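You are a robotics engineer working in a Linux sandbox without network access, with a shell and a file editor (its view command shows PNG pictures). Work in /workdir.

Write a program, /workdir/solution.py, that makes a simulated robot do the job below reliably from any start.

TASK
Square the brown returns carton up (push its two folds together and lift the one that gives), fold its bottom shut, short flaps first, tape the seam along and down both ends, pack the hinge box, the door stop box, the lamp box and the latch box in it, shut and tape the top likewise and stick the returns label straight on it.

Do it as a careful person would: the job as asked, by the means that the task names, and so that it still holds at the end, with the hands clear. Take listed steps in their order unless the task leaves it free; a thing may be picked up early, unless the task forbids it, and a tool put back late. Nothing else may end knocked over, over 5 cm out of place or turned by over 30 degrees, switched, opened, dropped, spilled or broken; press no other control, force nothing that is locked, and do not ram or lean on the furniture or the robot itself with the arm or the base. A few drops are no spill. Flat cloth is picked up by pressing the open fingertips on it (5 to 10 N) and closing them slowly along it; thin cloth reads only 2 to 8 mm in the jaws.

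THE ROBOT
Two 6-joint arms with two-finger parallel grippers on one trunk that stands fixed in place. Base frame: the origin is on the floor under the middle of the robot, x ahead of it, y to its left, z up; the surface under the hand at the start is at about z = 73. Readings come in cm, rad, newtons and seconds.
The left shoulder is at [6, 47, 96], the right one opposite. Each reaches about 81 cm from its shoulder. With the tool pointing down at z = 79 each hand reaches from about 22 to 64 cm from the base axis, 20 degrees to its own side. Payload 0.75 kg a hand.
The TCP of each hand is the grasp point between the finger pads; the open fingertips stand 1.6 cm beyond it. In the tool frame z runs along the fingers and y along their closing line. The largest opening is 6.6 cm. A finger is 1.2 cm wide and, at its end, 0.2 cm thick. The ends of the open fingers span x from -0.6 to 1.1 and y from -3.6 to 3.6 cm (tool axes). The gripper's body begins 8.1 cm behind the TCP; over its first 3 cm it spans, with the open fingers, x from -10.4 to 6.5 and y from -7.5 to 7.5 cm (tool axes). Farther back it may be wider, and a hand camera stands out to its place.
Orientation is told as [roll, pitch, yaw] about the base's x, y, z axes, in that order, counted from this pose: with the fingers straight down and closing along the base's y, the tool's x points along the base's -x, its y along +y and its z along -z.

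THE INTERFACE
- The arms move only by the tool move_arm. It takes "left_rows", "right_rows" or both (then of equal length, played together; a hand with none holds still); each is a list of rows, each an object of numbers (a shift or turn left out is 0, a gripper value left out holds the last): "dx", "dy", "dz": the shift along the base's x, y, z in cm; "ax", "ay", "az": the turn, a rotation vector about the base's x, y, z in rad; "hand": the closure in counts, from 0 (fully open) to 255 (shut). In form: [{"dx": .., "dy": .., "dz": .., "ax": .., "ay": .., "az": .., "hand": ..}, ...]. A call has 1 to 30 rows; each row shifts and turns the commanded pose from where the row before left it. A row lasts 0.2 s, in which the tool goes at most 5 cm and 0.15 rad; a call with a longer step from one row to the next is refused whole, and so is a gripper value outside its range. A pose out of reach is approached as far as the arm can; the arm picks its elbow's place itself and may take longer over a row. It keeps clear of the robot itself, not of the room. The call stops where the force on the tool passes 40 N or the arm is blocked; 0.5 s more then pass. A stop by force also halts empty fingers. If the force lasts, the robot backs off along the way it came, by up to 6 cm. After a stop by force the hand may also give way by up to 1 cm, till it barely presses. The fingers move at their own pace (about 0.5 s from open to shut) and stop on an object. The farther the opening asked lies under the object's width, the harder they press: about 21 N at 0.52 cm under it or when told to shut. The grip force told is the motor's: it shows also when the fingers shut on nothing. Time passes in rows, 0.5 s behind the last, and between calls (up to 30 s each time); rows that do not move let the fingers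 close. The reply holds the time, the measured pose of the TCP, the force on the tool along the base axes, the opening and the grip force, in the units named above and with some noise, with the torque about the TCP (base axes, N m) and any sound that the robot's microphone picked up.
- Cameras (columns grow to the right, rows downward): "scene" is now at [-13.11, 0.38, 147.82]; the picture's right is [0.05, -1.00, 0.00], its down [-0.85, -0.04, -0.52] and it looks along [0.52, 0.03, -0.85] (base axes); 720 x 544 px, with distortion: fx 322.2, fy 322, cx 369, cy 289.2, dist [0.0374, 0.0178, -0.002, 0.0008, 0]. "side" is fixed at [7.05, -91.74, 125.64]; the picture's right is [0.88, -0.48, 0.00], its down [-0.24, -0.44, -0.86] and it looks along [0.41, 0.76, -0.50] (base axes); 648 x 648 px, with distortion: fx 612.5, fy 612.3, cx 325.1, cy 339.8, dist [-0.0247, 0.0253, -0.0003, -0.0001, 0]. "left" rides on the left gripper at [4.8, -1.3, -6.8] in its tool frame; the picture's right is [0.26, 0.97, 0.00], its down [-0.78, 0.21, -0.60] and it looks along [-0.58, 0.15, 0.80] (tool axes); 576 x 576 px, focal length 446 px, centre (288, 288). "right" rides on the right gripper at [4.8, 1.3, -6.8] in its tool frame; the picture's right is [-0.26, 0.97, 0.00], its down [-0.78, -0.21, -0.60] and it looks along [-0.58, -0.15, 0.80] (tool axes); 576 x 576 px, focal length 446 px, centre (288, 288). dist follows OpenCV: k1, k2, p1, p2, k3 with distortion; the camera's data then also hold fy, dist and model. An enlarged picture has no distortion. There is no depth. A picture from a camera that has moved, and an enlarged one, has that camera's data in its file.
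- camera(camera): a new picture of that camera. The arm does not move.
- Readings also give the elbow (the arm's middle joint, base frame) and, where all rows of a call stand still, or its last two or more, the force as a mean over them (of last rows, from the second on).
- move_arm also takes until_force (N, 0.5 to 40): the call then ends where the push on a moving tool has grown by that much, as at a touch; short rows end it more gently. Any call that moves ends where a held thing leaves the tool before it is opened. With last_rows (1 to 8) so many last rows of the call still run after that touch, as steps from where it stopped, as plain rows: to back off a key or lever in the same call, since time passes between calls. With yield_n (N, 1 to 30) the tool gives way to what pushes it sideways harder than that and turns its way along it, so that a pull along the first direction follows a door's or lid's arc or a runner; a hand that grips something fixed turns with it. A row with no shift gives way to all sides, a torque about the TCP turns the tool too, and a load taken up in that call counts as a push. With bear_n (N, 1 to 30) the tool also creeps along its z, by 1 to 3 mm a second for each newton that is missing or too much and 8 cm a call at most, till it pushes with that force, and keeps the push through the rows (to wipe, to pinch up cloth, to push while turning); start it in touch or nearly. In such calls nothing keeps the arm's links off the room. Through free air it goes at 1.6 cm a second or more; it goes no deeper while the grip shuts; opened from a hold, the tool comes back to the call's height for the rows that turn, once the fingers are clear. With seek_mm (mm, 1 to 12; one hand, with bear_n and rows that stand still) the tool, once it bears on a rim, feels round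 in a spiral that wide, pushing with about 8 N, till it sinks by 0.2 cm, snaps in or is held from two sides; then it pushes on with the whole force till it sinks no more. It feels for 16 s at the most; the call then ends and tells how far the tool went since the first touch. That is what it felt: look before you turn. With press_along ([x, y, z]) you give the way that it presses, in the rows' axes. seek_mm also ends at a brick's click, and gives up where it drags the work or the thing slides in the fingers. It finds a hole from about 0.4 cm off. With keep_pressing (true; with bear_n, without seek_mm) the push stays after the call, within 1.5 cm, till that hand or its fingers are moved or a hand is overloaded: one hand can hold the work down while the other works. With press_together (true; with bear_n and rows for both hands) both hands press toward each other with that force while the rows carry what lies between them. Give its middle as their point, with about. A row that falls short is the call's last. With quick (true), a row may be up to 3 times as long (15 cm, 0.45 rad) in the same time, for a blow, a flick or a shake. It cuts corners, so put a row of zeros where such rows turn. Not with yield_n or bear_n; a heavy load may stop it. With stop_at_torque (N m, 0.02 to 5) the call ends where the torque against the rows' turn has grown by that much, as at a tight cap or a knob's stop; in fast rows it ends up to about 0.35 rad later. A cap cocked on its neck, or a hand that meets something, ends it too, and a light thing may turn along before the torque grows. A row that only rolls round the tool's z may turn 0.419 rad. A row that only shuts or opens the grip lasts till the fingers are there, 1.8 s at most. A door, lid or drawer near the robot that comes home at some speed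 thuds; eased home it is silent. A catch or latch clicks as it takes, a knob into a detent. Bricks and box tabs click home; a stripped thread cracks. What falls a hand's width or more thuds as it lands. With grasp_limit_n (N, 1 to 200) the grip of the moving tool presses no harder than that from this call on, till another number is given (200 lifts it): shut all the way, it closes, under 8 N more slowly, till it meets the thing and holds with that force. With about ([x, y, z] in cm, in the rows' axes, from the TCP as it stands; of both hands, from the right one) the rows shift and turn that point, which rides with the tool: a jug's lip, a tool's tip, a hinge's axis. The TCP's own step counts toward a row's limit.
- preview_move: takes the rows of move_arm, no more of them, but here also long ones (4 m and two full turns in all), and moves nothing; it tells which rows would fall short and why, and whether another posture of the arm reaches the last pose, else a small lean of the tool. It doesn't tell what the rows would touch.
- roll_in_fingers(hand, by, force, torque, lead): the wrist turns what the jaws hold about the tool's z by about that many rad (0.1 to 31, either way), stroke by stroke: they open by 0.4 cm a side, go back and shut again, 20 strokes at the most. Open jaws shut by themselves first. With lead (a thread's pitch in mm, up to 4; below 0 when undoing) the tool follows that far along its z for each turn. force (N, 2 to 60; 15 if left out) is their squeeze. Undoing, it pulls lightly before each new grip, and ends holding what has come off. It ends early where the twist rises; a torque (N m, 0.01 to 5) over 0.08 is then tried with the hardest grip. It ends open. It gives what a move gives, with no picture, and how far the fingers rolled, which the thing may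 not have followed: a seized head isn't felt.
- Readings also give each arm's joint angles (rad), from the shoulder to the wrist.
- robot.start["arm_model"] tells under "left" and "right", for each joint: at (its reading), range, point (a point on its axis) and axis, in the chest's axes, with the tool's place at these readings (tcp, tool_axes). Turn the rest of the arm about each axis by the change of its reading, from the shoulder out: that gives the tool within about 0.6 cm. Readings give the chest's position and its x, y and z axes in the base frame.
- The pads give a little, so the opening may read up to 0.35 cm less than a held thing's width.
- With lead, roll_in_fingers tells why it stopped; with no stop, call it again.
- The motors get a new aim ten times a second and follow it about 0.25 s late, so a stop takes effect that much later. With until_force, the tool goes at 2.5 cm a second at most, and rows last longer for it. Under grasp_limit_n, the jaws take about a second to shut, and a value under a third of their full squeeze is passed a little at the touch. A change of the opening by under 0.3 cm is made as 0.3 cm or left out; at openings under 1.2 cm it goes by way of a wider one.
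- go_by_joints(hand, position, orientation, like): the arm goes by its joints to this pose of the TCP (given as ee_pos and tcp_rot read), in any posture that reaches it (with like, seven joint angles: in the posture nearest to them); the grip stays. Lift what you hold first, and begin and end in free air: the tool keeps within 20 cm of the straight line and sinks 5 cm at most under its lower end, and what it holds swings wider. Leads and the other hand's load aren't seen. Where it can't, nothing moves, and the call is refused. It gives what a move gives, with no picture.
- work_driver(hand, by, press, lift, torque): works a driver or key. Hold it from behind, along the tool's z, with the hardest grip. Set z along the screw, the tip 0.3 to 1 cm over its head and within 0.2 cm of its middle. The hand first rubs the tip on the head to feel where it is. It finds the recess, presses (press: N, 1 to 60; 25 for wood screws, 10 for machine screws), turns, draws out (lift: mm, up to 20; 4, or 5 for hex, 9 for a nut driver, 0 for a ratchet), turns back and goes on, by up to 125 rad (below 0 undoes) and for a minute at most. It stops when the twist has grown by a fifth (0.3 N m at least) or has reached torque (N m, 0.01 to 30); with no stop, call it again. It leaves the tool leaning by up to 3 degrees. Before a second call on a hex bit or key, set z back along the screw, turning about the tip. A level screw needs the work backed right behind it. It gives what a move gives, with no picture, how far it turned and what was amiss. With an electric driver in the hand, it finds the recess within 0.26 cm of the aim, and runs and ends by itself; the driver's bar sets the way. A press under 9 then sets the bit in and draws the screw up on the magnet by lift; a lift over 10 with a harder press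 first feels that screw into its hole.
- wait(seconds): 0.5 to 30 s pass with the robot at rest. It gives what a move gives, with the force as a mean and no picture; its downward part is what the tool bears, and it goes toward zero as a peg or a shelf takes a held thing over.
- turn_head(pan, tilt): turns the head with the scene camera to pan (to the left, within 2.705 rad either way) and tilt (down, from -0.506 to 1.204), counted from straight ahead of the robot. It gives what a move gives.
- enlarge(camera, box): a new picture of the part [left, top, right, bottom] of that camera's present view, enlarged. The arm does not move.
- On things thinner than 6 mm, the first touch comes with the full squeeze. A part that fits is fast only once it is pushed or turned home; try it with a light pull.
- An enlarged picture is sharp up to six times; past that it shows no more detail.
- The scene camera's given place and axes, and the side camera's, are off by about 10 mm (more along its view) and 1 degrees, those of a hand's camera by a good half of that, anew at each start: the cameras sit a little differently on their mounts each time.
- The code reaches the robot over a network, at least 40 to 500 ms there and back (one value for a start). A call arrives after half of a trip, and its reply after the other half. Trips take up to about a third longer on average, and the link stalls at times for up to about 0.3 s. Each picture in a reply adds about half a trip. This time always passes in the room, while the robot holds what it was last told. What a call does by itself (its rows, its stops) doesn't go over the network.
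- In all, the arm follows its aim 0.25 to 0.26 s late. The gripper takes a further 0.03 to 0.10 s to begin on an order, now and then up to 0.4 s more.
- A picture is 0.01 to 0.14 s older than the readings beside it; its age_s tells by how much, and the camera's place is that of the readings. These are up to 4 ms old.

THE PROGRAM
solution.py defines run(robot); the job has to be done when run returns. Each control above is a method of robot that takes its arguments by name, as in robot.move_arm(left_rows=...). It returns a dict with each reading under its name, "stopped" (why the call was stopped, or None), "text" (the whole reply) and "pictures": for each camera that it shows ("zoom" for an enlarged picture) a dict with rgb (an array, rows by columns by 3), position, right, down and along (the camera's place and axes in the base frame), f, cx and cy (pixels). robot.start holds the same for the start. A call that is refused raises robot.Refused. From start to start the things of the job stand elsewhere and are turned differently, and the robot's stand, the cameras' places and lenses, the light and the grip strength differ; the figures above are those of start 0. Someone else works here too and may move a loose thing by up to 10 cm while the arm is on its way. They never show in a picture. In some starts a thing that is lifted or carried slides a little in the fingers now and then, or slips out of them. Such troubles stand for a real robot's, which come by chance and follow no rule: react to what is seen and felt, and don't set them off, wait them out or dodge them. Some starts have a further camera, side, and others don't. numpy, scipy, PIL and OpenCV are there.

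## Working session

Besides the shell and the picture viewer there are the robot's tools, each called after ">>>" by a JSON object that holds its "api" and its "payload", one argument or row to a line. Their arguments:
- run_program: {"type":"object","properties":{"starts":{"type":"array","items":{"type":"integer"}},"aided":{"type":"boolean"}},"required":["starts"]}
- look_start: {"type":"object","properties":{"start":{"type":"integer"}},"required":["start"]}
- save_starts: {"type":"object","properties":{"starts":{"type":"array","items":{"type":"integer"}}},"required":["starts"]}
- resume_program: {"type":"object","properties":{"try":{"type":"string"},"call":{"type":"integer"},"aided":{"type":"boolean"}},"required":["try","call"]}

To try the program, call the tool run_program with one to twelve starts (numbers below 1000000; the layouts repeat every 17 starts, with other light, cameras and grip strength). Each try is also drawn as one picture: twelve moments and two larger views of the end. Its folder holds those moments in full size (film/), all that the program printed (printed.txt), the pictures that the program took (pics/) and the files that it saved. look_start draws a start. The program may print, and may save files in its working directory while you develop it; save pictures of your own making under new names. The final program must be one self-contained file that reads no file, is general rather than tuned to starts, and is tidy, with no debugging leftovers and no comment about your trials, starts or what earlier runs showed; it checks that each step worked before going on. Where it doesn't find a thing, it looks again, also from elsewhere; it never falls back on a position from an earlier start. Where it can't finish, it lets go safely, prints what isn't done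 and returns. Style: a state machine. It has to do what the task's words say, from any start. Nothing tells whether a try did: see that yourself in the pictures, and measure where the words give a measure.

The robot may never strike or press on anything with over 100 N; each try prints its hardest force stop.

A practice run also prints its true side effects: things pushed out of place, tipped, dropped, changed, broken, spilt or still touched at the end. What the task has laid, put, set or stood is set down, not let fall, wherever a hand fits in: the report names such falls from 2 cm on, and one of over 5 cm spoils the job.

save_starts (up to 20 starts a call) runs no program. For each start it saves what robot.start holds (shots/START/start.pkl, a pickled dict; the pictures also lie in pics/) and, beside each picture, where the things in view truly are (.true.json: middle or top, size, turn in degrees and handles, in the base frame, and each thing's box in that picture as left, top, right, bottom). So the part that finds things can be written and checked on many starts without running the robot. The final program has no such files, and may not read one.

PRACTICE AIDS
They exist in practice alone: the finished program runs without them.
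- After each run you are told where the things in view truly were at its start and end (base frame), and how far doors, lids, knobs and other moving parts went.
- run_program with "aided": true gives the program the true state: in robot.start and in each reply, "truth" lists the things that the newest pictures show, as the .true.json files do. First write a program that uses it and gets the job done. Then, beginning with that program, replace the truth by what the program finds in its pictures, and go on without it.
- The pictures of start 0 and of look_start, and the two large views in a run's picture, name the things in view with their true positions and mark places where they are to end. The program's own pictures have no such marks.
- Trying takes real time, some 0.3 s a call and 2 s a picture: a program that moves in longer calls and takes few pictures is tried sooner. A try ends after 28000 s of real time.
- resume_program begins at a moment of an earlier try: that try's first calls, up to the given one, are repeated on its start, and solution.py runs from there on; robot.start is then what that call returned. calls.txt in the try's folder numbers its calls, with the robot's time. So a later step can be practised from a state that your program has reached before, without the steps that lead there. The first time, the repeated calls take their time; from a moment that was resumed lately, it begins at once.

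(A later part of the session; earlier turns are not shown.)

```bash
cd /workdir && sed -n 331,660p src/e_job.py
```

```text
    def edge_press(self, hand, angle):
        """A hand's fingers with their lower edges on the free edge of its short flap."""
        flap = self.carton.but(**{hand: angle}).flap(LEFT_END if hand == LEFT else RIGHT_END)
        R = tool(self.carton.yaw, 56) if hand == LEFT else tool(self.carton.yaw + 180, 50)
        return placing((1.16, 0, 0.1), flap.at((0, FLAP / 2, 0)), R)

    def fold_short_flaps(self):
        """Presses each short flap over by its edge, as a push on its face would only slide the carton away."""
        arms, carton = self.arms, self.look(place=5, yaw=10, corner=5, flaps=25)
        if not carton.lies_at(self.home, 2.8, 8) or self.is_skewed(83):
            self.park()
            return self.take_far_flap
        creased = min(carton.left, carton.right) > 30
        if max(carton.near, carton.far) > (8 if creased else self.lean):
            return self.spread_flap
        if creased:
            return self.hold_left_flap
        hand, now = (RIGHT, carton.right) if carton.right <= 30 else (LEFT, carton.left)
        start = self.edge_press(hand, now)
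        way = [a for a in np.linspace(now, 92, 12)[1:] if a < 60 or reaches(hand, self.edge_press(hand, a))]
        arms.grip(hand, JAW)
        self.travel(hand, [start.shifted(4 * Z), start, self.edge_press(hand, way[-1])])
        self.unmoved()
        arms.reach(**{hand: start.shifted(0.8 * Z)})
        lower = arms.press(hand, start, -7 * Z).p - start.p
        if arms.move(**{hand: [Push(self.edge_press(hand, a).shifted(lower), -(7 + a / 50) * Z) for a in way]},
                     step=0.7, until_force=25):
            self.lean -= 2
            raise Trouble(f"the {hand} flap does not give")
        arms.glide(**{hand: [self.edge_press(hand, a).shifted(up * Z) for a, up in ((60, 1.5), (40, 2), (25, 5))]})
        self.carton = carton.but(**{hand: 50})
        return self.fold_short_flaps

    def left_finger(self, s, t, z):
        """The open left hand with its near fingertip at t across the lid and its far one at s along it.

        It points askew to the carton, which keeps the wrist from being straight.
        """
        skew = np.clip(-39 - self.carton.yaw, 0, 32)
        return tip(self.carton.lid.at((s + JAW * sin(skew), t, z)), tool(self.carton.yaw + skew, 58), -1)

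    def cage(self, angle, t=-10.2, down=0.0, inward=0.0):
        """One left finger on the left flap, and the other one outside the near wall."""
        carton = self.carton.but(left=angle)
        s, _, z = carton.lid.local(carton.flap(LEFT_END).at((0, 0.4, 0.6)))
        pose = tip(carton.lid.at((s, t, z)), tool(carton.yaw, 52), -1)
        return Push(pose, inward * carton.m - down * Z, pose.at((0, 2, 1.6)))

    def hold_left_flap(self):
        arms, carton = self.arms, self.carton
        first = self.cage(carton.left - 10).pose
        arms.grip(LEFT, JAW)
        self.travel(LEFT, [first.back(7), first, self.cage(95).pose])
        self.unmoved()
        arms.reach(left=first.back(5))
        arms.reach(left=first)
        arms.track(LEFT, [self.cage(carton.left + f * (95 - carton.left), down=2 + 3 * f) for f in (0.3, 0.65, 1)], 0.3)
        self.carton = carton.but(left=95)
        if self.look(place=2, yaw=5, corner=3, flaps=15).left < 83:
            raise Trouble("the left flap is not held down")
        return self.crease_right_flap

    def crease_right_flap(self):
        """Pinches the right flap toward its wall, so that it springs back no further than level."""
        arms, carton = self.arms, self.carton
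        above, low, astride = (tip(carton.lid.at((s, 0, z)), tool(carton.yaw + 180, 5, 90))
                               for s, z in ((10.5, 9), (10.5, -2.85), (11.5, -2.85)))
        arms.grip(RIGHT, JAW)
        self.travel(RIGHT, [raised(RIGHT, above, 0), low])
        arms.reach(right=above.shifted(-3 * Z))
        arms.glide(right=[Push(low, -4 * Z), Push(astride, -2 * Z)], step=1.5)
        for opening in (1.7, 1.1, JAW):
            arms.grip(RIGHT, opening)
        arms.glide(right=astride.shifted(9 * Z), step=3)
        self.carton = carton.but(right=88)
        return self.fold_far_flap

    def right_finger(self, s, t, z, lean=0):
        """The shut right fingers at a point of the lid; they lean so as to reach beyond the far flap."""
        return tip(self.carton.lid.at((s, t, z)), turn(self.carton.e, lean) @ tool(self.carton.yaw + 180, 17))

    def fold_far_flap(self):
        """The right hand pushes the far flap shut while the left one keeps the carton from sliding."""
        arms, carton = self.arms, self.carton
        behind = max(carton.lid.local(carton.flap(FAR).at((0, FLAP / 2, 0)))[1], 8.7) + 2.4
        s = next((s for s in (-4.5, -3, -1.5) if reaches(RIGHT, self.right_finger(s, behind + 1.5, 6.3, 16))), 0)
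        arms.grip(RIGHT, 0)
        self.travel(RIGHT, [self.right_finger(s, behind + 1.5, 6.3, 16), self.right_finger(s, 2.4, 0.2)])
        carton = self.look(place=2, yaw=5, corner=3, flaps=12)
        if carton.right < 82:
            return self.crease_right_flap
        m = carton.m
        arms.bias[LEFT] *= 0.5
        arms.reach(self.cage(97, -9.1, 3), self.right_finger(s, behind, 5.5, 14), step=1)
        way = ((9, 5.5, 1, 0), (7, 5.3, 3, 1), (5, 4.8, 4, 3), (2.8, 3.3, 3, 6), (2.4, 1.5, 1, 7))
        arms.glide([self.cage(97, -9.1, 3, inward) for _, _, inward, _ in way],
                   [Push(self.right_finger(s, t, z, t - 2), -inward * m - down * Z) for t, z, inward, down in way], step=1)
        arms.glide(self.cage(97, -9.1, 2), Push(self.right_finger(s, 2.4, 0.2), -12 * Z), step=1)
        arms.glide(left=[self.cage(92, -10.2), self.cage(60).pose, self.left_finger(-9, -10.4, 6)])
        self.carton = carton.but(far=88, left=88)
        if self.look(place=3, yaw=8, corner=3, flaps=15).far < 75:
            raise Trouble("the far flap has not folded")
        return self.fold_near_flap

    def hold_far_flap(self):
        """Presses the half-open far flap shut again, and brings the left hand before the near one."""
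        arms = self.arms
        above, down = self.right_finger(-2, 3.5, 8), self.right_finger(-2, 2.4, 0.2)
        arms.grip(RIGHT, 0)
        self.travel(RIGHT, [above, down])
        self.unmoved()
        arms.glide(right=Push(down, -12 * Z), step=0.8)
        self.carton = self.carton.but(far=88, left=88, right=88)
        arms.grip(LEFT, JAW)
        self.travel(LEFT, [self.left_finger(-9, -10.8, 12), self.left_finger(-9, -10.8, 6)])
        return self.fold_near_flap

    def fold_near_flap(self):
        """The left hand pushes the near flap shut, and ends with a finger on each long flap."""
        arms, m = self.arms, self.carton.m
        s = min(self.carton.lid.local(arms.pose(RIGHT).p)[0] - 5, -6.5)
        way = ((-8, 5.5, 2, 0), (-6.5, 5.2, 4, 1), (-5, 4.5, 4, 3), (-3.8, 3.4, 2, 5), (-3.3, 2.0, 0, 7))
        arms.reach(left=self.left_finger(s, -10, 5.8))
        arms.track(LEFT, [Push(self.left_finger(s, t, z), inward * m - down * Z) for t, z, inward, down in way], tries=1)
        arms.bias[LEFT] *= 0.5
        arms.glide(left=Push(self.left_finger(s, -3.3, 0.6), -15 * Z), step=1)
        arms.rise(RIGHT, 10)
        self.carton = self.carton.but(near=88, far=88)
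        self.park(RIGHT)
        return self.check_long_flaps

    def check_long_flaps(self):
        carton = self.look(place=2, yaw=6, corner=3, flaps=15)
        if min(carton.near, carton.far) < 82:
            raise Trouble("the long flaps are not shut")
        if self.can_tape() and abs(carton.lid.local(self.arms.pose(LEFT).at(1.6 * Z))[1]) < 1.9:
            return self.fetch_gun
        self.arms.rise(LEFT, 9)
        self.carton = carton.but(near=55, far=55)
        return self.hold_long_flaps

    def hold_long_flaps(self):
        """Presses the half-open long flaps shut with the left hand, once the carton stands where it can be taped."""
        arms, carton = self.arms, self.look(place=5, yaw=10, corner=3, flaps=20)
        if not self.can_tape():
            self.park()
            self.shove(carton.at_place_of(self.home))
            return self.hold_long_flaps
        above, down = (self.left_finger(-9.5, -3.3, z) for z in (8, 0.6))
        arms.grip(LEFT, JAW)
        self.travel(LEFT, [above, down])
        self.unmoved()
        arms.reach(left=above.toward(down, 0.35))
        arms.glide(left=Push(down, -15 * Z), step=0.8)
        arms.settle(LEFT, tolerance=0.6, free=Z)
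        self.carton = carton.but(near=88, far=88)
        return self.check_long_flaps


GUN_GRASP = Pose(np.array([4.8, 0, -0.4]), tool(0, 35, 180))
GUN_HELD = Pose(np.array([4.5, 0, 0.8]), tool(0, 50.5, 180))
GUN_LAID = Pose(np.array([4.6, 0, 0.3]), tool(0, 42, 180))
TAPE_END, TAPE_DROP = LONG / 2 + CARD + ROLLER_RADIUS, 5.8
TAPE_TOP = CARD / 2 + ROLLER_RADIUS
TAPE_WAY = ((TAPE_END + 4, -2, 70), (TAPE_END, -TAPE_DROP, 70), (TAPE_END, 2, 70), (3, 2, 76), (-12, 2, 100),
            (-13, 2, 150), (-TAPE_END, -TAPE_DROP, 150))


class Taping(Work):
    """Tapes the seam with the gun in the right hand, from the right end to the left one."""

    def fetch_gun(self):
        arms = self.arms
        self.gun = self.eyes.gun(self.gun)
        grasp = self.gun @ GUN_GRASP
        arms.grip(RIGHT, JAW)
        self.travel(RIGHT, [grasp.back(9), grasp, grasp.shifted(24 * Z)])
        if norm(self.eyes.gun(self.gun).p - self.gun.p) > 1:
            raise Trouble("the tape gun has been moved")
        arms.reach(right=grasp.back(3))
        arms.reach(right=grasp)
        if not 1.2 < arms.grip(RIGHT, 0) < 2.6:
            raise Trouble("the tape gun's handle is not in the fingers")
        self.gun_in_place = False
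        self.hold_gun(GUN_HELD.inverse())
        arms.glide(right=grasp.shifted(10 * Z), step=0.6)
        arms.glide(right=grasp.shifted(24 * Z), step=1.5)
        return self.tape_right_end

    def hold_gun(self, held):
        self.gun, self.held = None, held
        self.arms.carry(RIGHT, np.c_[held.at(GUN_BALLS[:, :3]), GUN_BALLS[:, 3]], held.at(GUN_MIDDLE), GUN_WEIGHT)

    def check_gun(self):
        """Sees how the gun sits in the fingers."""
        if self.arms.opening(RIGHT) < 1.0:
            raise Trouble("the tape gun has slipped out")
        hand = self.arms.pose(RIGHT)
        self.hold_gun(hand.inverse() @ self.eyes.held_gun(hand @ self.held))

    def can_tape(self):
        """Whether the gun reaches both ends of the carton where it stands, and the left hand its flaps."""
        ways = {RIGHT: [self.roller(*stop).pose for stop in TAPE_WAY], LEFT: [self.left_finger(-9.5, -3.3, 0.6)]}
        return (self.carton.lies_at(self.home, 4.5, 14) and reaches(LEFT, self.steadying(-10, 7, 40, 75, 0))
                and all(self.arms.leeway(hand, way) > 0.15 for hand, way in ways.items()))

    def roller(self, s, z, lean, along=0.0, down=0.0):
        """The roller over a point of the seam, pushing; lean is the gun's slope, 90 with its head straight down."""
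        lid = self.carton.lid
        head = -cos(lean) * lid.R[:, 0] - sin(lean) * Z
        gun = placing(ROLLER, lid.at((s, 0, z)), np.stack([head, np.cross(-lid.R[:, 1], head), -lid.R[:, 1]], 1))
        return Push(gun @ self.held.inverse(), along * lid.R[:, 0] - down * Z, gun.at(ROLLER))

    def roll_along(self, *stops):
        """Presses the roller on the seam at the first stop and rolls through the others, steering back at each."""
        arms, (s, lean) = self.arms, stops[0]
        push = self.roller(s, TAPE_TOP, lean, 0, 5)
        top = TAPE_TOP + arms.press(RIGHT, *push).p[2] - push.pose.p[2]
        arms.heard()
        for s, lean in stops[1:]:
            arms.steer(RIGHT, self.carton.m)
            arms.glide(right=self.roller(s, top, lean, -1, 5), step=0.8)
            self.check_gun()
        return top

    def catch_tape(self, end, lean, heights):
        """Rubs the roller on an end wall, further in each time, till tape is heard being drawn; gives that depth."""
        self.arms.heard()
        for depth in (0.4, 0.9, 1.4, 1.9):
            self.arms.glide(right=[self.roller(end * (TAPE_END - depth), z, lean, -2 * end) for z in heights], step=0.5)
            if "rip" in self.arms.heard():
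                return end * (TAPE_END - depth - 0.2)
        raise Trouble("the tape has not caught on the wall")

    def tape_right_end(self):
        """Starts the tape low on the right wall and draws it up, over the edge and along the first part of the seam."""
        arms = self.arms
        self.travel(RIGHT, [self.roller(*stop).pose for stop in TAPE_WAY], gently=True)
        self.look(place=1, yaw=3)
        for gap in (3, 1.5):
            self.check_gun()
            arms.reach(right=self.roller(TAPE_END + gap, -4, 70))
        end = self.catch_tape(1, 70, (-4, -2.5, -4))
        arms.glide(right=self.roller(end, -TAPE_DROP, 70, -2), step=0.6)
        arms.glide(right=[self.roller(end, 0, 70, -2), self.roller(end, TAPE_TOP + 1.2, 70)], step=0.6)
        arms.reach(right=self.roller(11, TAPE_TOP + 1.2, 72), step=0.8)
        self.roll_along((11, 72), (7, 74), (3, 76))
        before = self.carton
        if "rip" not in arms.heard() or not self.look(place=2, yaw=4).lies_at(before, 1.5, 4):
            raise Trouble("the tape has not caught on the top")
        return self.tape_left_end

    def steadying(self, s, t, skew, tilt, roll):
        return tip(self.carton.lid.at((s, t, 0.3)), tool(self.carton.yaw - skew, tilt, roll))

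    def steady(self, other):
        """Moves the left fingertips onto the far flap, clear of the other arm, and presses the carton down."""
        arms, carton = self.arms, self.carton
        spots = itertools.product((-6, -8, -10), (5.8, 7), (50, 35, 65), (55, 65, 45, 75), (-90, 0, 90))
        blocks = self.others()

        def room(how):
            pose = self.steadying(*how)
            return min(arms.room(LEFT, [pose.shifted(4 * Z), pose], blocks, 0, other),
                       arms.room(LEFT, [pose.shifted(Z)], carton.blocks(), 0) + 1)

        spot = self.steadying(*self.best("steady the carton", [how for how in spots if reaches(LEFT, self.steadying(*how))],
                                         room, lambda how: (how[1] - 5.8) / 4 + abs(how[3] - 55) / 60, 1.4))
        arms.rise(LEFT, 5)
        arms.grip(LEFT, 0)
        self.travel(LEFT, [spot.shifted(4 * Z), spot])
        arms.reach(left=spot.shifted(Z))
        arms.press(LEFT, spot, -16 * Z)

    def tape_left_end(self):
        """Draws the tape along the rest of the seam, round the left edge and down the left wall."""
        arms = self.arms
        away = [self.roller(s, z, lean).pose for s, z, lean in
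                ((-TAPE_END - 2, -TAPE_DROP, 148), (-TAPE_END - 2, 3, 140), (-8, 10, 110), (4, 12, 85))]
        self.steady(arms.swept(RIGHT, [self.roller(-11, TAPE_TOP, 100).pose, self.roller(-12, TAPE_TOP, 150).pose] + away))
        self.look(place=2, yaw=4)
        self.check_gun()
        top = self.roll_along((3, 76), (-2, 84), (-7, 92), (-11.8, 100))
        arms.glide(right=[self.roller(-12, top + 1, 105), self.roller(-12.5, top + 1.2, 150)], twist=0.07)
        self.check_gun()
        arms.reach(right=[self.roller(-TAPE_END - 1, z, 150) for z in (top, -0.8)], step=1)
        end = self.catch_tape(-1, 150, (-0.8, -2, -0.8))
        arms.glide(right=self.roller(end, -TAPE_DROP, 150, 2), step=0.6)
        arms.glide(right=away, step=1.5)
        arms.rise(LEFT, 6)
        self.park(LEFT)
        return self.return_gun

    def put_gun_back(self):
        arms = self.arms
        laid = self.gun_home @ GUN_LAID
        self.travel(RIGHT, [laid.shifted(14 * Z), laid], gently=True)
        self.check_gun()
        off = level(self.gun_home.at(ROLL) - (laid @ self.held).at(ROLL))
        laid = laid.shifted(off)
        arms.reach(right=laid.shifted(4 * Z), step=1.5)
        arms.glide(right=Push(laid, -GUN_WEIGHT * Z), step=0.5)
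        arms.carry(RIGHT)
        arms.grip(RIGHT, JAW)
        self.gun, self.gun_in_place = self.gun_home, True
        arms.glide(right=[laid.back(3), laid.back(9).shifted(5 * Z)])
        self.park(RIGHT)
        self.gun = self.eyes.gun(self.gun)

    def return_gun(self):
        self.put_gun_back()
        return self.check_tape

    def check_tape(self):
        """Looks along the seam and at the left wall from the head, and at the right wall with the right hand."""
        arms, carton = self.arms, self.look(place=3, yaw=8)
        viewpoint = tip(carton.lid.at((LONG / 2 + 9, 0, 4)), tool(carton.yaw + 180, 25))
        self.travel(RIGHT, viewpoint)
        right_end = self.eyes.taped_end(carton)
        self.park(RIGHT)
        if not (right_end and self.eyes.taped_seam(carton)):
            raise Trouble("the tape has a gap")
        self.stage += 1
        return self.peel_label if self.stage == LABELLING else self.lay_on_side
```

```bash
cd /workdir && cat src/f_job.py src/g_main.py
```

```text
SQUEEZE = Pose(np.array([0, -4.5, -5.3]), np.eye(3))


class Turning(Work):
    """Turns the taped carton over in two quarter turns."""

    def end_hold(self, hand, twist, gap=0.0):
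        """A hand's fingertips square on its end wall, in the frame between the two hands."""
        sign, az = (-1, 0) if hand == LEFT else (1, 180)
        return tip(sign * (LONG / 2 + CARD + gap) * X, turn(X, twist) @ tool(az, 84))

    def lying(self, carton):
        return carton.but(x=PINCH_X, roll=-90)

    def quarter_turn(self, carton):
        """The frames between the hands from where the carton stands to where it lies."""
        start, end = carton.lid @ SQUEEZE, self.lying(carton).lid @ SQUEEZE
        return [start] + [start.toward(end, f).shifted(6 * Z) for f in np.linspace(0, 1, 7)] + [end]

    def best_twist(self, hand, way):
        """The room that a hand has on the way in its best twist, and that twist."""
        blocks, best = self.others(), (-99, 0)
        for twist in (75, 90, 45, 0, -30):
            poses = [way[0] @ self.end_hold(hand, twist, 3)] + [f @ self.end_hold(hand, twist) for f in way]
            best = max(best, (self.arms.room(hand, poses + [poses[-1].back(3)], blocks, 4), twist))
            if best[0] > 1.5:
                break
        return best

    def turning_room(self, carton):
        way = self.quarter_turn(carton)
        rim = way[0].local(outline(carton.blocks()))
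        return min(gap_between(np.concatenate([f.at(rim) for f in way]), self.others() + FURNITURE[1:]),
                   *(self.best_twist(hand, way)[0] for hand in HANDS))

    def lay_on_side(self):
        """Both hands take the carton between them and lay it down with its open end toward the robot."""
        arms, carton = self.arms, self.look(place=5, yaw=10)
        places = [carton.but(x=43.5, y=self.home.y + aside, yaw=yaw) for yaw in (-86, -92) for aside in (2, -1, 5)]
        goal = self.best("turn the carton", places, self.turning_room, enough=1.3)
        if self.turning_room(carton) < min(self.turning_room(goal), 1.3) - 0.7 and not carton.lies_at(goal, 1, 3):
            self.shove(goal)
            return self.lay_on_side
        way = self.quarter_turn(carton)
        twist = {hand: self.best_twist(hand, way)[1] for hand in HANDS}
        for hand in HANDS:
            arms.grip(hand, 4)
            self.travel(hand, [way[0] @ self.end_hold(hand, twist[hand], 3)]
                        + [f @ self.end_hold(hand, twist[hand]) for f in way])
        self.unmoved()
        way = self.quarter_turn(self.carton)
        arms.reach(**{hand: way[0] @ self.end_hold(hand, twist[hand], 0.8) for hand in HANDS})
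        arms.carry_between([way[0]] * 9, 7)
        if abs(norm(arms.pose(LEFT).p - arms.pose(RIGHT).p) - LONG - 2 * CARD - 3.2) > 1.8:
            raise Trouble("the carton is not between the hands")
        arms.carry_between(way[:1] + between(way[0], way[1:-1], 0.8, 0.09), 7)
        self.carton, self.stage = self.lying(self.carton).turned_over(), PACKING
        down = Pose(level(arms.middle(), way[-1].p[2] - 0.7), way[-1].R)
        arms.carry_between([Pose(arms.middle(), down.R).toward(down, f) for f in np.linspace(0, 1, 12)], 7)
        arms.glide(**{hand: arms.pose(hand).back(4) for hand in HANDS})
        self.park()
        return self.set_upright

    def lift_by_flap(self, carton, skew, roll):
        """The right hand's way from before the upper flap of the lying carton to where it has stood the carton up."""
        def edge(c):
            return Pose(c.flap(FAR).at((0, FLAP / 2, 0)), c.pose.R)

        stood = carton.but(roll=0, far=0).at_place_of(self.home)
        start, end = edge(carton), edge(stood)
        pinch = tip(start.p + 2.6 * carton.m, tool(carton.yaw + 90 + skew, 90, roll))
        held = start.inverse() @ pinch.turned(carton.e, -15, pinch.p)
        turning = [(start.toward(end, f), edge(carton.toward(stood, f)).p[2]) for f in np.linspace(0.15, 1, 7)]
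        hang = [Pose(level(pose.p, height + 2.8), pose.R) @ held for pose, height in turning]
        return [(start @ held).back(5), start @ held] + hang + [end @ held]

    def best_lift(self, carton):
        blocks, best = self.others(), (-99, None)
        for skew, roll in itertools.product((-15, -30, 0, -45), (-90, 90)):
            way = self.lift_by_flap(carton, skew, roll)
            best = max(best, (self.arms.room(RIGHT, way, blocks, 4) - 1, way), key=lambda b: b[0])
            if best[0] > 1.5:
                break
        return best

    def set_upright(self):
        """Pinches the upper flap, lets the carton hang by it and sets it down with its open end up."""
        arms, carton = self.arms, self.look(place=5, yaw=10, roll=15, flaps=10)
        if abs(carton.roll - 90) > 20:
            raise Trouble("the carton does not lie on its side")
        room, way = self.best_lift(carton)
        if room < -1.8:
            raise Trouble("there is no room to stand the carton up")
        arms.grip(RIGHT, 4)
        self.travel(RIGHT, way)
        self.unmoved()
        arms.reach(right=way[1])
        if arms.grip(RIGHT, 0) < 0.05:
            raise Trouble("the upper flap is not in the fingers")
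        arms.glide(right=way[2:-1], step=1.5, twist=0.07)
        arms.reach(right=way[-1], step=0.7)
        self.carton = carton.but(roll=0).at_place_of(self.home)
        arms.grip(RIGHT, 4)
        arms.rise(RIGHT, 6)
        self.park(RIGHT)
        if abs(self.look(place=4, yaw=10, roll=10, flaps=15).roll) > 10:
            raise Trouble("the carton does not stand upright")
        return self.pack


SLOTS = ((0.7, 1, 5), (-6.6, 1, 28), (-6.6, -1, 28), (0.7, -1, 5))
SLOT_ROLL, BOX_GRIP = 16, 10


class Packing(Work):
    """Packs the boxes with the right hand; the left one brings them within its reach."""

    @property
    def due(self):
        return next(name for name in BOXES if name not in self.packed)

    def box_grasp(self, box, flip, tilt, along=0.0):
        foot = box.pose.p[2] - box.half[2]
        up = max(2.4 if foot < BENCH + 0.2 else 2.9, 2 * box.half[2] - 1.8)
        return Pose(level(box.pose.at(along * X), foot + up), tool(azimuth(box.pose.R[:, 0]) + flip, tilt))

    def grasp_room(self, hand, grasp):
        blocks = self.others(self.due) + self.carton.blocks()
        return self.arms.room(hand, [grasp.shifted(8 * Z), grasp], blocks, self.box_opening())

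    def box_opening(self):
        return min(2 * self.boxes[self.due].half[1] + 1.8, JAW)

    def right_grasp(self, box):
        """The room for the right hand's better grasp of a box, and that grasp."""
        grasps = [self.box_grasp(box, flip, SLOTS[len(self.packed)][2]) for flip in (0, 180)]
        return max(((self.grasp_room(RIGHT, grasp), grasp) for grasp in grasps), key=lambda b: b[0])

    def pack(self):
        if len(self.packed) == len(BOXES):
            self.park()
            self.stage = TOP
            return self.fold_short_flaps
        if not self.look(place=3, yaw=8, flaps=8).lies_at(self.home, 3.5, 10):
            return self.take_far_flap
        if max(self.carton.near, self.carton.far) > 3.5:
            return self.spread_flap
        box = self.boxes[self.due] = self.eyes.box(self.due, self.boxes[self.due])
        return self.stow if self.right_grasp(box)[0] > 0.5 else self.hand_over

    def pick_box(self, hand, grasp):
        arms, name = self.arms, self.due
        box = self.boxes[name]
        arms.grip(hand, self.box_opening())
        self.travel(hand, [grasp.shifted(8 * Z), grasp])
        if norm(self.eyes.box(name, box).pose.p - box.pose.p) > 0.8:
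            raise Trouble(f"the {name} has been moved")
        arms.reach(**{hand: grasp.shifted(3.5 * Z)})
        arms.reach(**{hand: grasp}, step=1)
        if abs(arms.grip(hand, 0, BOX_GRIP) - 2 * box.half[1] + 0.15) > 0.5:
            raise Trouble(f"the {name} is not in the fingers")
        arms.carry(hand, [*grasp.local(box.pose.p), 3.5])
        self.box_taken = grasp
        arms.glide(**{hand: grasp.shifted(8 * Z)}, step=1.5)

    def put_box(self, hand, pose, gap):
        arms = self.arms
        if arms.opening(hand) < 2 * self.boxes[self.due].half[1] - 0.7:
            raise Trouble(f"the {self.due} has slipped out")
        arms.glide(**{hand: pose.shifted(Z)}, step=1.2, until_force=22)
        arms.settle(hand)
        arms.glide(**{hand: Push(pose, -2 * Z)}, step=0.4)
        arms.grip(hand, arms.opening(hand) + gap)
        arms.carry(hand)

    def put_box_back(self, hand):
        self.travel(hand, [self.box_taken.shifted(7 * Z), self.box_taken], self.due, gently=True)
        self.put_box(hand, self.box_taken, 2)
        self.arms.glide(**{hand: self.box_taken.shifted(8 * Z)})

    def hand_over(self):
        """Sets the box down between the tray and the carton, where the right hand can take it as it needs to."""
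        arms, name = self.arms, self.due
        box = self.boxes[name]

        def leant(lean, *how):
            grasp = self.box_grasp(box, *how)
            return grasp.turned(box.pose.R[:, 0], lean, grasp.p)

        hand, lean, *how = self.best(
            f"take the {name}", list(itertools.product(HANDS, (0, 9, -9), (0, 180), (22, 10, 0, 36), (0, 1, -1))),
            lambda o: self.grasp_room(o[0], leant(*o[1:])), lambda o: abs(o[1]) / 20 + abs(o[4]) / 4 + abs(o[3] - 22) / 100, 0.8)
        held, blocks = box.pose.inverse() @ leant(0, *how), self.others(name) + self.carton.blocks()
        spots = [block((x, y, BENCH + box.half[2]), 2 * box.half, az - how[0] + (0 if hand == LEFT else 180))
                 for x in np.arange(32, 48, 2.5) for y in np.arange(-9, 12, 2.5) for az in (-60, -85, -110)]
        spot = self.best(f"set the {name} down", [s for s in spots if gap_between(outline([s]), blocks) > 1.5],
                         lambda s: min(self.grasp_room(hand, s.pose @ held), self.right_grasp(s)[0]),
                         lambda s: 0.03 * norm(s.pose.p[:2] - (34, 0)), 1.5)
        put = spot.pose @ held
        self.pick_box(hand, leant(lean, *how))
        self.travel(hand, [put.shifted(7 * Z), put], name, gently=True)
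        self.put_box(hand, put, 2)
        self.boxes[name] = spot
        arms.glide(**{hand: put.shifted(8 * Z)})
        self.park(hand)
        return self.pack

    def way_in(self, box, grasp):
        """The right hand's way down between the flaps: it leans, so that its body stays in the middle."""
        carton, (along, side, tilt) = self.carton, SLOTS[len(self.packed)]
        R = turn(carton.e, side * SLOT_ROLL) @ tool(carton.yaw + 180, tilt)
        up = grasp.p[2] - box.pose.p[2] + box.half[2]
        height = BENCH + 2 * CARD + up * cos(SLOT_ROLL) + box.half[1] * sin(SLOT_ROLL)
        seat = Pose(level(carton.pose.p + along * carton.e + 9.4 * (R[:, 2] @ carton.m) * carton.m, height), R)
        edges = np.array([carton.flap(f).at((0, FLAP / 2, 0)) for f in (NEAR, FAR)]).mean(0)
        off = (edges - carton.pose.p) @ carton.m
        low, high = np.sort([seat.at((3, y, -8.1))[2] for y in (-7.5, 7.5)])
        steps = ((0, BENCH + 22 + up - height), (0.8, edges[2] + 1.2 - low), (0.8, edges[2] - 1.3 - low),
                 (-0.8, edges[2] + 1 - high), (-0.8, edges[2] - 1.3 - high))
        return [seat.shifted((off + side * aside) * carton.m + rise * Z) for aside, rise in steps] + [seat]

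    def stow(self):
        arms, name = self.arms, self.due
        box = self.boxes[name]
        grasp = self.right_grasp(box)[1]
        self.pick_box(RIGHT, grasp)
        self.travel(RIGHT, self.way_in(box, grasp), name, gently=True)
        self.look(place=3, yaw=8, flaps=6)
        way = self.way_in(box, grasp)
        arms.reach(right=way[0])
        arms.glide(right=way[1:-1], step=1.2, until_force=22)
        self.put_box(RIGHT, way[-1], 1.3)
        arms.glide(right=way[-2::-1], step=1.5)
        self.packed.append(name)
        del self.boxes[name]
        return self.pack


LABEL_ACROSS, LABEL_BITE = -3.9, 1.5
FACE = CARD / 2 + 0.1


class Labelling(Work):
    """Peels the label with the left hand, lays it on the near top flap and presses it on."""

    def label_poses(self, skew, roll):
        """The left hand pinching the label's free edge on the feeder, and holding it over its place."""
        R = tool(0, 58, roll) @ turn(Y, skew)
        bite = (LABEL_BITE - LABEL[0] / 2) * X
        return self.label @ tip(bite, R), self.carton.lid @ tip(bite + (-0.3, LABEL_ACROSS, FACE + 1.2), R)

    def label_room(self, option):
        pinch, lay = self.label_poses(*option)
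        blocks = self.others("label")
        return min(self.arms.room(LEFT, [pinch.back(4), pinch.back(2), pinch.shifted(12 * Z)], blocks + self.carton.blocks(), 3),
                   self.arms.room(LEFT, [lay.shifted(10 * Z), lay, lay.shifted(-5 * self.carton.e)], blocks, 0))

    def peel_label(self):
        arms = self.arms
        self.label = self.eyes.label(self.label)
        self.label_grasp = self.best("take the label", list(itertools.product((0, 15, -15, 30, -30), (90, -90))),
                                     self.label_room, lambda option: abs(option[0]) / 60, 1)
        pinch, _ = self.label_poses(*self.label_grasp)
        before = pinch.shifted(-4 * self.label.R[:, 0] + 1.5 * Z)
        arms.grip(LEFT, 3)
        self.travel(LEFT, [before, pinch, pinch.shifted(12 * Z)])
        arms.reach(left=pinch.shifted(-2.5 * self.label.R[:, 0]))
        arms.reach(left=pinch, step=0.7)
        arms.grip(LEFT, 0)
        arms.glide(left=pinch.shifted(12 * Z), step=0.5)
        arms.carry(LEFT, [(0, 0, 5, 4.5), (0, 0, 9, 4.5)])
        self.label_off = True
        return self.lay_label

    def dab(self, s, t, z=0.0):
        return tip(self.carton.lid.at((s, LABEL_ACROSS + t, FACE + z)), tool(self.carton.yaw + 180, 8))

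    def lay_label(self):
        """The right hand pins the label's far end down before the left one lets go of the near end."""
        arms = self.arms
        lay = self.label_poses(*self.label_grasp)[1]
        self.travel(LEFT, [lay.shifted(11 * Z), lay], "label", gently=True)
        e = self.look(place=3, yaw=8).e
        lay = self.label_poses(*self.label_grasp)[1]
        arms.reach(left=lay.shifted(9 * Z))
        self.eyes.held_label(lay.shifted(9 * Z))
        arms.reach(left=lay, step=0.7)
        self.eyes.held_label(lay)
        arms.carry(LEFT)
        arms.grip(RIGHT, 0)
        self.travel(RIGHT, [self.dab(4, 0, 6), self.dab(4, 0)], "label")
        arms.reach(right=self.dab(4, 0, 1))
        arms.press(RIGHT, self.dab(4, 0), -7 * Z)
        arms.grip(LEFT, 1.7)
        arms.glide(left=lay.shifted(-5 * e + 0.5 * Z), step=0.5)
        arms.glide(left=lay.shifted(-10 * e + 8 * Z))
        arms.glide(right=self.dab(4, 0, 2))
        self.park(LEFT)
        return self.press_label

    def press_label(self):
        """Dabs the label on: along its middle first, and then along both edges."""
        arms = self.arms
        for opening, stations in ((0, (2, 0, -2, -4.5)), (5.2, (-4.5, -2.2, 0, 2.2, 4.5))):
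            arms.grip(RIGHT, opening)
            for s in stations:
                arms.glide(right=[self.dab(s, 0, 1.5), self.dab(s, 0, 0.5)], step=1.5)
                arms.press(RIGHT, self.dab(s, 0), -6 * Z)
                arms.glide(right=self.dab(s, 0, 1.5))
        arms.rise(RIGHT, 6)
        self.park()
        self.look(place=2, yaw=5)
        return None


MOST_VISITS, MOST_TROUBLES = 16, 24
LEFT_TO_DO = ("squaring the carton up and shutting and taping its bottom", "turning it over", "packing the boxes",
              "shutting and taping its top", "sticking the label on")


class Job(Opening, Shutting, Taping, Turning, Packing, Labelling):
    """The state machine: each state does one step, checks it and names the next state."""

    def survey(self):
        for hand in HANDS:
            self.arms.travel(hand, PARK[hand], [block((45, 0, 80), (40, 160, 14))])
        self.eyes.calibrate()
        self.find_things()
        self.carton = self.eyes.find_flat_carton()
        return self.drag_flat

    def find_things(self):
        gun = self.eyes.gun(self.gun)
        if self.gun_home is None or self.gun is not None and self.gun_in_place:
            self.gun_home = gun
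        self.gun, self.tray = gun, self.eyes.tray()
        self.boxes = {name: self.eyes.box(name, self.boxes.get(name)) for name in BOXES if name not in self.packed}
        if not self.label_off:
            self.label = self.eyes.label(self.label)

    def withdraw(self, hand):
        """Draws a hand a little way back from whatever it touches."""
        arms, pose = self.arms, self.arms.pose(hand)
        arms.take_stock(hand)
        if 0.05 < arms.opening(hand) < 1 and not len(arms.load[hand]):
            arms.grip(hand, 3)
        space = Space(hand, arms.carried(hand), FURNITURE + self.others() + self.carton.blocks())
        away = unit(level(pose.p - self.carton.pose.p))
        starts = pose.back(4), pose.shifted(4 * Z), pose.shifted(3 * away), pose.shifted(-3 * away)
        ways = [[start, raised(hand, start, 8, arms.posture(hand))] for start in starts]

        def cramped(way):
            postures = follow(hand, arms.posture(hand), way)
            if postures is None or joint_room(postures).min() < -0.03:
                return np.inf
            return np.maximum(1 - space.gaps(postures)[1], 0).sum((1, 2)).mean()

        way = min(ways, key=cramped)
        if np.isfinite(cramped(way)) and space.room(arms.posture(hand)) < 3:
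            arms.move(**{hand: way}, step=1, until_force=25)

    def recover(self):
        """Puts down what the hands hold, takes them away and goes on from how things are seen to stand."""
        arms = self.arms
        if self.carton is None:
            return self.survey
        self.withdraw(RIGHT)
        self.withdraw(LEFT)
        if self.label_off and len(arms.load[LEFT]):
            return self.lay_label
        if self.gun is None and arms.opening(RIGHT) > 1:
            self.park(LEFT)
            self.put_gun_back()
        for hand in HANDS:
            if len(arms.load[hand]) and self.stage == PACKING and arms.opening(hand) > 2:
                self.put_box_back(hand)
            arms.carry(hand)
        self.park()
        self.find_things()
        self.carton = self.eyes.carton_anyhow(self.carton)
        return self.next_step()

    def next_step(self):
        carton = self.carton
        lying = abs(abs(carton.roll) - 90) < 45
        if self.stage == LABELLING:
            return self.press_label if self.label_off else self.peel_label
        if self.stage == PACKING and abs(carton.roll) > 135:
            self.carton, self.stage = carton.turned_over(), TURNING
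        elif self.stage == TURNING and lying:
            self.carton, self.stage = carton.turned_over(), PACKING
        elif self.stage == BOTTOM and not -45 < carton.roll < 135:
            self.carton = carton.turned_over()
        if self.stage == TURNING:
            return self.lay_on_side
        if lying:
            return self.set_upright if carton.corner > 55 else self.push_out if carton.corner > 10 else self.drag_flat
        if self.stage == PACKING:
            return self.pack
        if min(carton.near, carton.far) > 35:
            return self.hold_long_flaps
        return self.hold_far_flap if carton.far > 35 else self.fold_short_flaps

    def step(self, state):
        try:
            return state()
        except Trouble as trouble:
            print(f"{state.__name__}: {trouble}")
            self.troubles += 1
            return self.recover
```

```bash
cd /workdir && cat src/z_dev.py; cat dev/mx.py; cat last.sh sm.sh lg.sh
```

```text
# ================================================================ dev only
import pickle, builtins, traceback, warnings, os, time
warnings.filterwarnings('ignore')
np.set_printoptions(precision=1,suppress=True,linewidth=220)
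_log=open('log.txt','w')
def print(*a,**k):
    _log.write(' '.join(map(str,a))+'\n'); _log.flush()
class Spy:
    "counts calls, keeps the newest truth, stores pictures' truth"
    def __init__(s,robot):
        s.robot=robot; s.Refused=robot.Refused; s.start=robot.start; s.T={}; s.last={}; s.n=0; s.t=robot.start.get('t',0); s.note(robot.start); s.state=''; s.reply=robot.start
    def note(s,r):
        s.t=r.get('t',s.t)
        if 'left_ee_pos' in r: s.reply=r
        if r.get('truth') and r.get('pictures'):
            s.last={t['name'].replace('brown returns carton','C'):t for t in r['truth']}; s.T.update(s.last)
    def __getattr__(s,name):
        if name.startswith('__'): raise AttributeError(name)
        def f(**k):
            s.n+=1; r=getattr(s.robot,name)(**k); s.note(r)
            if name in('camera','enlarge'):
                with open('shots.pkl','ab') as o: pickle.dump(dict(n=s.n,state=s.state,call=name,args=k,truth=r.get('truth'),reply={a:b for a,b in s.reply.items() if a.startswith(('left_','right_'))}),o)
                return r
            ex=[l for l in r['text'].split('\n') if l and not l.startswith(('t:','left_','right_','chest','head ','head:','left joints','right joints','stops so far','hardest press'))]
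            if ex: print(f'   ! {s.n} {s.t}',str(ex)[:200])
            if FILM and s.state in FILM and name=='move_arm':
                j=s.job; j.arms.reply=r; snap(s,j.carton.lid.p,FILM[s.state],CAM); c,up=true_carton(s.last,j.carton); a=j.arms; print(' ~',s.n,cs_(c).split('|')[0].replace('roll ','r'),'L',c.lid.local(a.pose(LEFT).at((0,-a.opening(LEFT)/2,1.6))),'R',c.lid.local(a.pose(RIGHT).at((0,0,1.6))),'bias',a.bias[LEFT]@c.lid.R)
            if TRACE and s.state in TRACE and name!='wait':
                a=s.job.arms; a.reply=r
                for h in HANDS:
                    if (BOTH or h+'_rows' in k) and name=='move_arm': st(a,h)
            return r
        return f
BOTH=False; RENAME={}; FILM={}; CAM='side'; TRACE=(); STOP=None; RESUME=None; HOOK={}
def st(a,h,tag=''):
    print(f'  {tag} n={a.robot.n} t={a.robot.t} {h[0]} p{a.pose(h).p} err{a.error(h)} P{a.goal[h].force} F{a.force(h)} w{a.opening(h)}')
def _proj(c,P):
    P=np.asarray(P,float)-c['position']; return np.array([c['f']*(P@c['right'])/(P@c['along'])+c['cx'],c['f']*(P@c['down'])/(P@c['along'])+c['cy']])
def snap(robot,P,rad=20,cam='side'):
    if not hasattr(Spy,'cams'): Spy.cams={}
    if cam not in Spy.cams:
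        try: Spy.cams[cam]=robot.camera(camera=cam)['pictures'][cam]
        except robot.Refused: Spy.cams[cam]=None
    if Spy.cams[cam] is None: return snap(robot,P,rad,'scene')
    c=Spy.cams[cam]; uv=_proj(c,P); s=c['f']*rad/np.linalg.norm(np.array(P)-c['position']); H,W=c['rgb'].shape[:2]
    return robot.enlarge(camera=cam,box=[int(max(0,uv[0]-1.32*s)),int(max(0,uv[1]-s)),int(min(W,uv[0]+1.32*s)),int(min(H,uv[1]+s))])
def cs_(c): return f'({c.x:.1f},{c.y:.1f}) yaw {c.yaw:.0f} roll {c.roll:.0f} th {c.corner:.1f} N{c.near:.0f} F{c.far:.0f} L{c.left:.0f} R{c.right:.0f} | '+' '.join(f'{x:.0f}' for x in c[9:])
def true_carton(T,guess):
    "the model fitted to the true parts; gives the carton and its height above resting"
    best=None; W=('front','back','left','right')
    for flip,spun in itertools.product((0,1),(0,1)):
        w=list(W)
        if flip: w[:2]=w[1::-1]
        if spun: w=[w[1],w[0],w[3],w[2]]
        ends=('top','bottom') if flip else('bottom','top')
        names=['C' if x=='front' else f'C {x} wall' for x in w]+[f'C {x} {e} flap' for e in ends for x in w]
        v=np.array(guess,float)
        for k,f in(('C left wall',0),('C right wall',0),('C back wall',1)):
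            if k in T: v[4]=180-T[k]['now'] if f!=flip else T[k]['now']
        for i,k in enumerate(names[4:]):
            if k in T: v[5+i]=T[k]['now']
        idx=[i for i,k in enumerate(names) if k in T]
        if len(idx)<3: return guess,0
        P=np.array([T[names[i]]['centre'] for i in idx])
        def f(x): return np.r_[(carton_panels(np.r_[x[:4],v[4:]])[0][idx]+x[4]*Z-P).ravel(),1e-3*(x[2:4]-v[2:4])]
        r=least_squares(f,np.r_[v[:4],0]); cost=r.cost+1e-3*(abs(wrap(r.x[2]-guess.yaw))+abs(wrap(r.x[3]-guess.roll)))
        if best is None or cost<best[0]: best=cost,Carton(*r.x[:2],wrap(r.x[2]),wrap(r.x[3]),*v[4:]),r.x[4]
    return best[1:]
def true_gun(t,G0):
    c,h=np.array(t['centre']),np.array(t['handles'][0])
    def f(x):
        G=exp(x)@G0; u=G[:,0]
        return np.r_[(G@[9.35,1.8,0]-(c-h))/.06,(np.degrees(np.arccos(np.clip(G[2,2],-1,1)))-t['tilt'])/.4,(u[1]*cos(t['yaw'])-u[0]*sin(t['yaw']))/.01,x/.15]
    return Pose(h,exp(least_squares(f,np.zeros(3)).x)@G0)
class TrueEyes:
    def __init__(s,arms): s.arms=arms
    @property
    def robot(s): return s.arms.robot
    def see(s,P,rad,name):
        snap(s.robot,P,rad,'scene')
        if name not in s.robot.last: s.robot.camera(camera='scene')
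        if name not in s.robot.T: raise Trouble(name+' is not in view')
        return s.robot.T[name]
    def carton(s,guess,**doubts):
        snap(s.robot,guess.pose.p,24,'scene'); c,up=true_carton(s.robot.last,guess); print(f'    carton n={s.robot.n}',cs_(c),f'up {up:.1f}'); return c
    def calibrate(s):
        r,a=s.robot,s.arms
        for pan,tilt in((0.9,1.1),(-0.9,1.1),(0,1.0),(-0.2,0.9)):
            a.call('turn_head',pan=pan,tilt=tilt); a.wait(); r.enlarge(camera='scene',box=[0,0,720,544])
        Spy.cams={'scene':r.camera(camera='scene')['pictures']['scene']}
    def carton_anyhow(s,guess): return s.carton(guess)
    def taped_end(s,c): s.robot.camera(camera='right'); return True
    def taped_seam(s,c): return True
    def held_label(s,p): snap(s.robot,p.at((0,0,5)),12,'scene')
    def find_flat_carton(s): return s.carton(Carton(42,-22,-90,**FLAT))
    def gun(s,near=None):
        t=s.see((43,-55,76) if near is None else near.at((9,0,0)),20,'blue tape gun'); return Pose(level(t['handles'][0],BENCH+GUN_HEIGHT),turn(Z,t['yaw']))
    def held_gun(s,guess): return true_gun(s.see(guess.at((12,0,0)),17,'blue tape gun'),guess.R)
    def tray(s):
        t=s.see((37,17,74),20,'spares tray'); return Pose(level(t['centre'],BENCH),turn(Z,t['yaw']))
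    def label(s,near=None):
        t=s.see((54,12,80) if near is None else near.p,16,'returns label'); return Pose(np.array(t['centre']),turn(Z,t['yaw']+90))
    def box(s,name,near=None):
        t=s.see((37,17,76) if near is None else near.pose.p,16 if near is None else 10,name); return block(t['centre'],BOXES[name],t['yaw'])
if 'Eyes' not in globals(): Eyes=TrueEyes
def run(robot):
    robot=Spy(robot)
    if RESUME:
        name,robot.n,robot.T,data=pickle.loads(RESUME); job=Job.__new__(Job); job.__dict__=_thaw(data); name=RENAME.get(name,name); job.arms.robot=robot; robot.reply=job.arms.reply; [job.__dict__.setdefault(k,v) for k,v in Job(robot).__dict__.items()]
    else: name='survey'; job=Job(robot)
    robot.job=job; state=getattr(job,name); counts={}
    try:
        while state:
            name=robot.state=state.__name__; counts[name]=counts.get(name,0)+1
            job.arms.robot=None; job.arms.reply={k:v for k,v in job.arms.reply.items() if k not in('pictures','truth','arm_model')}
            with open('states.pkl','ab') as o: pickle.dump((name,robot.n,pickle.dumps((name,robot.n,robot.T,_freeze(job.__dict__)))),o)
            job.arms.robot=robot
            print(f'== {name} n={robot.n} t={robot.t}')
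            if STOP and STOP(name,job) or counts[name]>LOOPS or job.troubles>TROUBLES: break
            if name in HOOK: HOOK[name](job)
            state=job.step(state) if RECOVER else state()
    except Exception:
        print('FAILED',''.join(traceback.format_exc().splitlines(True)[-7:])); snap(robot,(40,-15,85),34)
        for h in HANDS: st(job.arms,h)
LOOPS=5; RECOVER=False; TROUBLES=8
import io
class _P(pickle.Pickler):
    def persistent_id(s,o):
        return o.__name__ if isinstance(o,type) and globals().get(o.__name__) is o and o.__module__==Pose.__module__ else None
class _U(pickle.Unpickler):
    def persistent_load(s,n): return globals()[n]
def _freeze(o):
    b=io.BytesIO(); _P(b).dump(o); return b.getvalue()
def _thaw(b): return _U(io.BytesIO(b)).load()
# mx.py [RUN STATE [NTH]] : solution.py = src/* + dev/cfg.py; with RUN, prepared for resuming at that state. EYES=1 uses the real eyes
import sys,glob,pickle,os
fs=[f for f in sorted(glob.glob('/workdir/src/*.py')) if os.environ.get('EYES') or '/d_' not in f]
s=''.join(open(f).read() for f in fs)+open('/workdir/dev/cfg.py').read()
if len(sys.argv)>2:
    d=[d for d in sorted(glob.glob('/workdir/runs/*')) if os.path.basename(d).startswith(sys.argv[1])][0]; L=[]
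    with open(d+'/states.pkl','rb') as f:
        while True:
            try: L.append(pickle.load(f))
            except EOFError: break
    name,n,b=[x for x in L if x[0]==sys.argv[2]][int(sys.argv[3]) if len(sys.argv)>3 else 0]
    s+=f'\nRESUME={b!r}\n'; print('resume',os.path.basename(d),'call',n)
open('/workdir/solution.py','w').write(s); compile(s,'s','exec')
#!/bin/bash
# last.sh [cols] [width]: print log of the newest run and montage its pictures
D=${D:-$(ls -d runs/* | tail -1)}; echo $D; date
[ -z "$Q" ] && cut -c1-${W:-200} $(find $D -name log.txt)
python3 -c "import cv2,numpy;cv2.imwrite(\"v/a.png\",numpy.zeros((8,8,3),numpy.uint8))"
F=$(ls $D/pics/*.png | grep "${G:-zoom}"); [ -n "$F" ] && python3 mont.py v/a.png ${1:-4} ${2:-480} $F
#!/bin/bash
# sm.sh [RUN] : troubles and last state of all tries of a run
R=${1:-$(ls runs | tail -1 | cut -c1-3)}; date +%d.%H:%M
for d in runs/${R}_*; do echo "## $d $(grep -a '^==' $d/log.txt | tail -1)"; grep -a -n -v '^ \|^==' $d/log.txt | cut -c1-${W:-130} | head -${N:-9}; done
#!/bin/bash
# lg.sh [RUN] : logs of all tries of the newest run (env G= grep pattern, N= last lines, W= width)
R=${1:-$(ls runs | tail -1 | cut -c1-3)}; date +%d.%H:%M
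for d in runs/${R}_*; do echo "## $d"; grep -a "${G:-.}" $d/log.txt | tail -n ${N:-200} | cut -c1-${W:-170}; done
```

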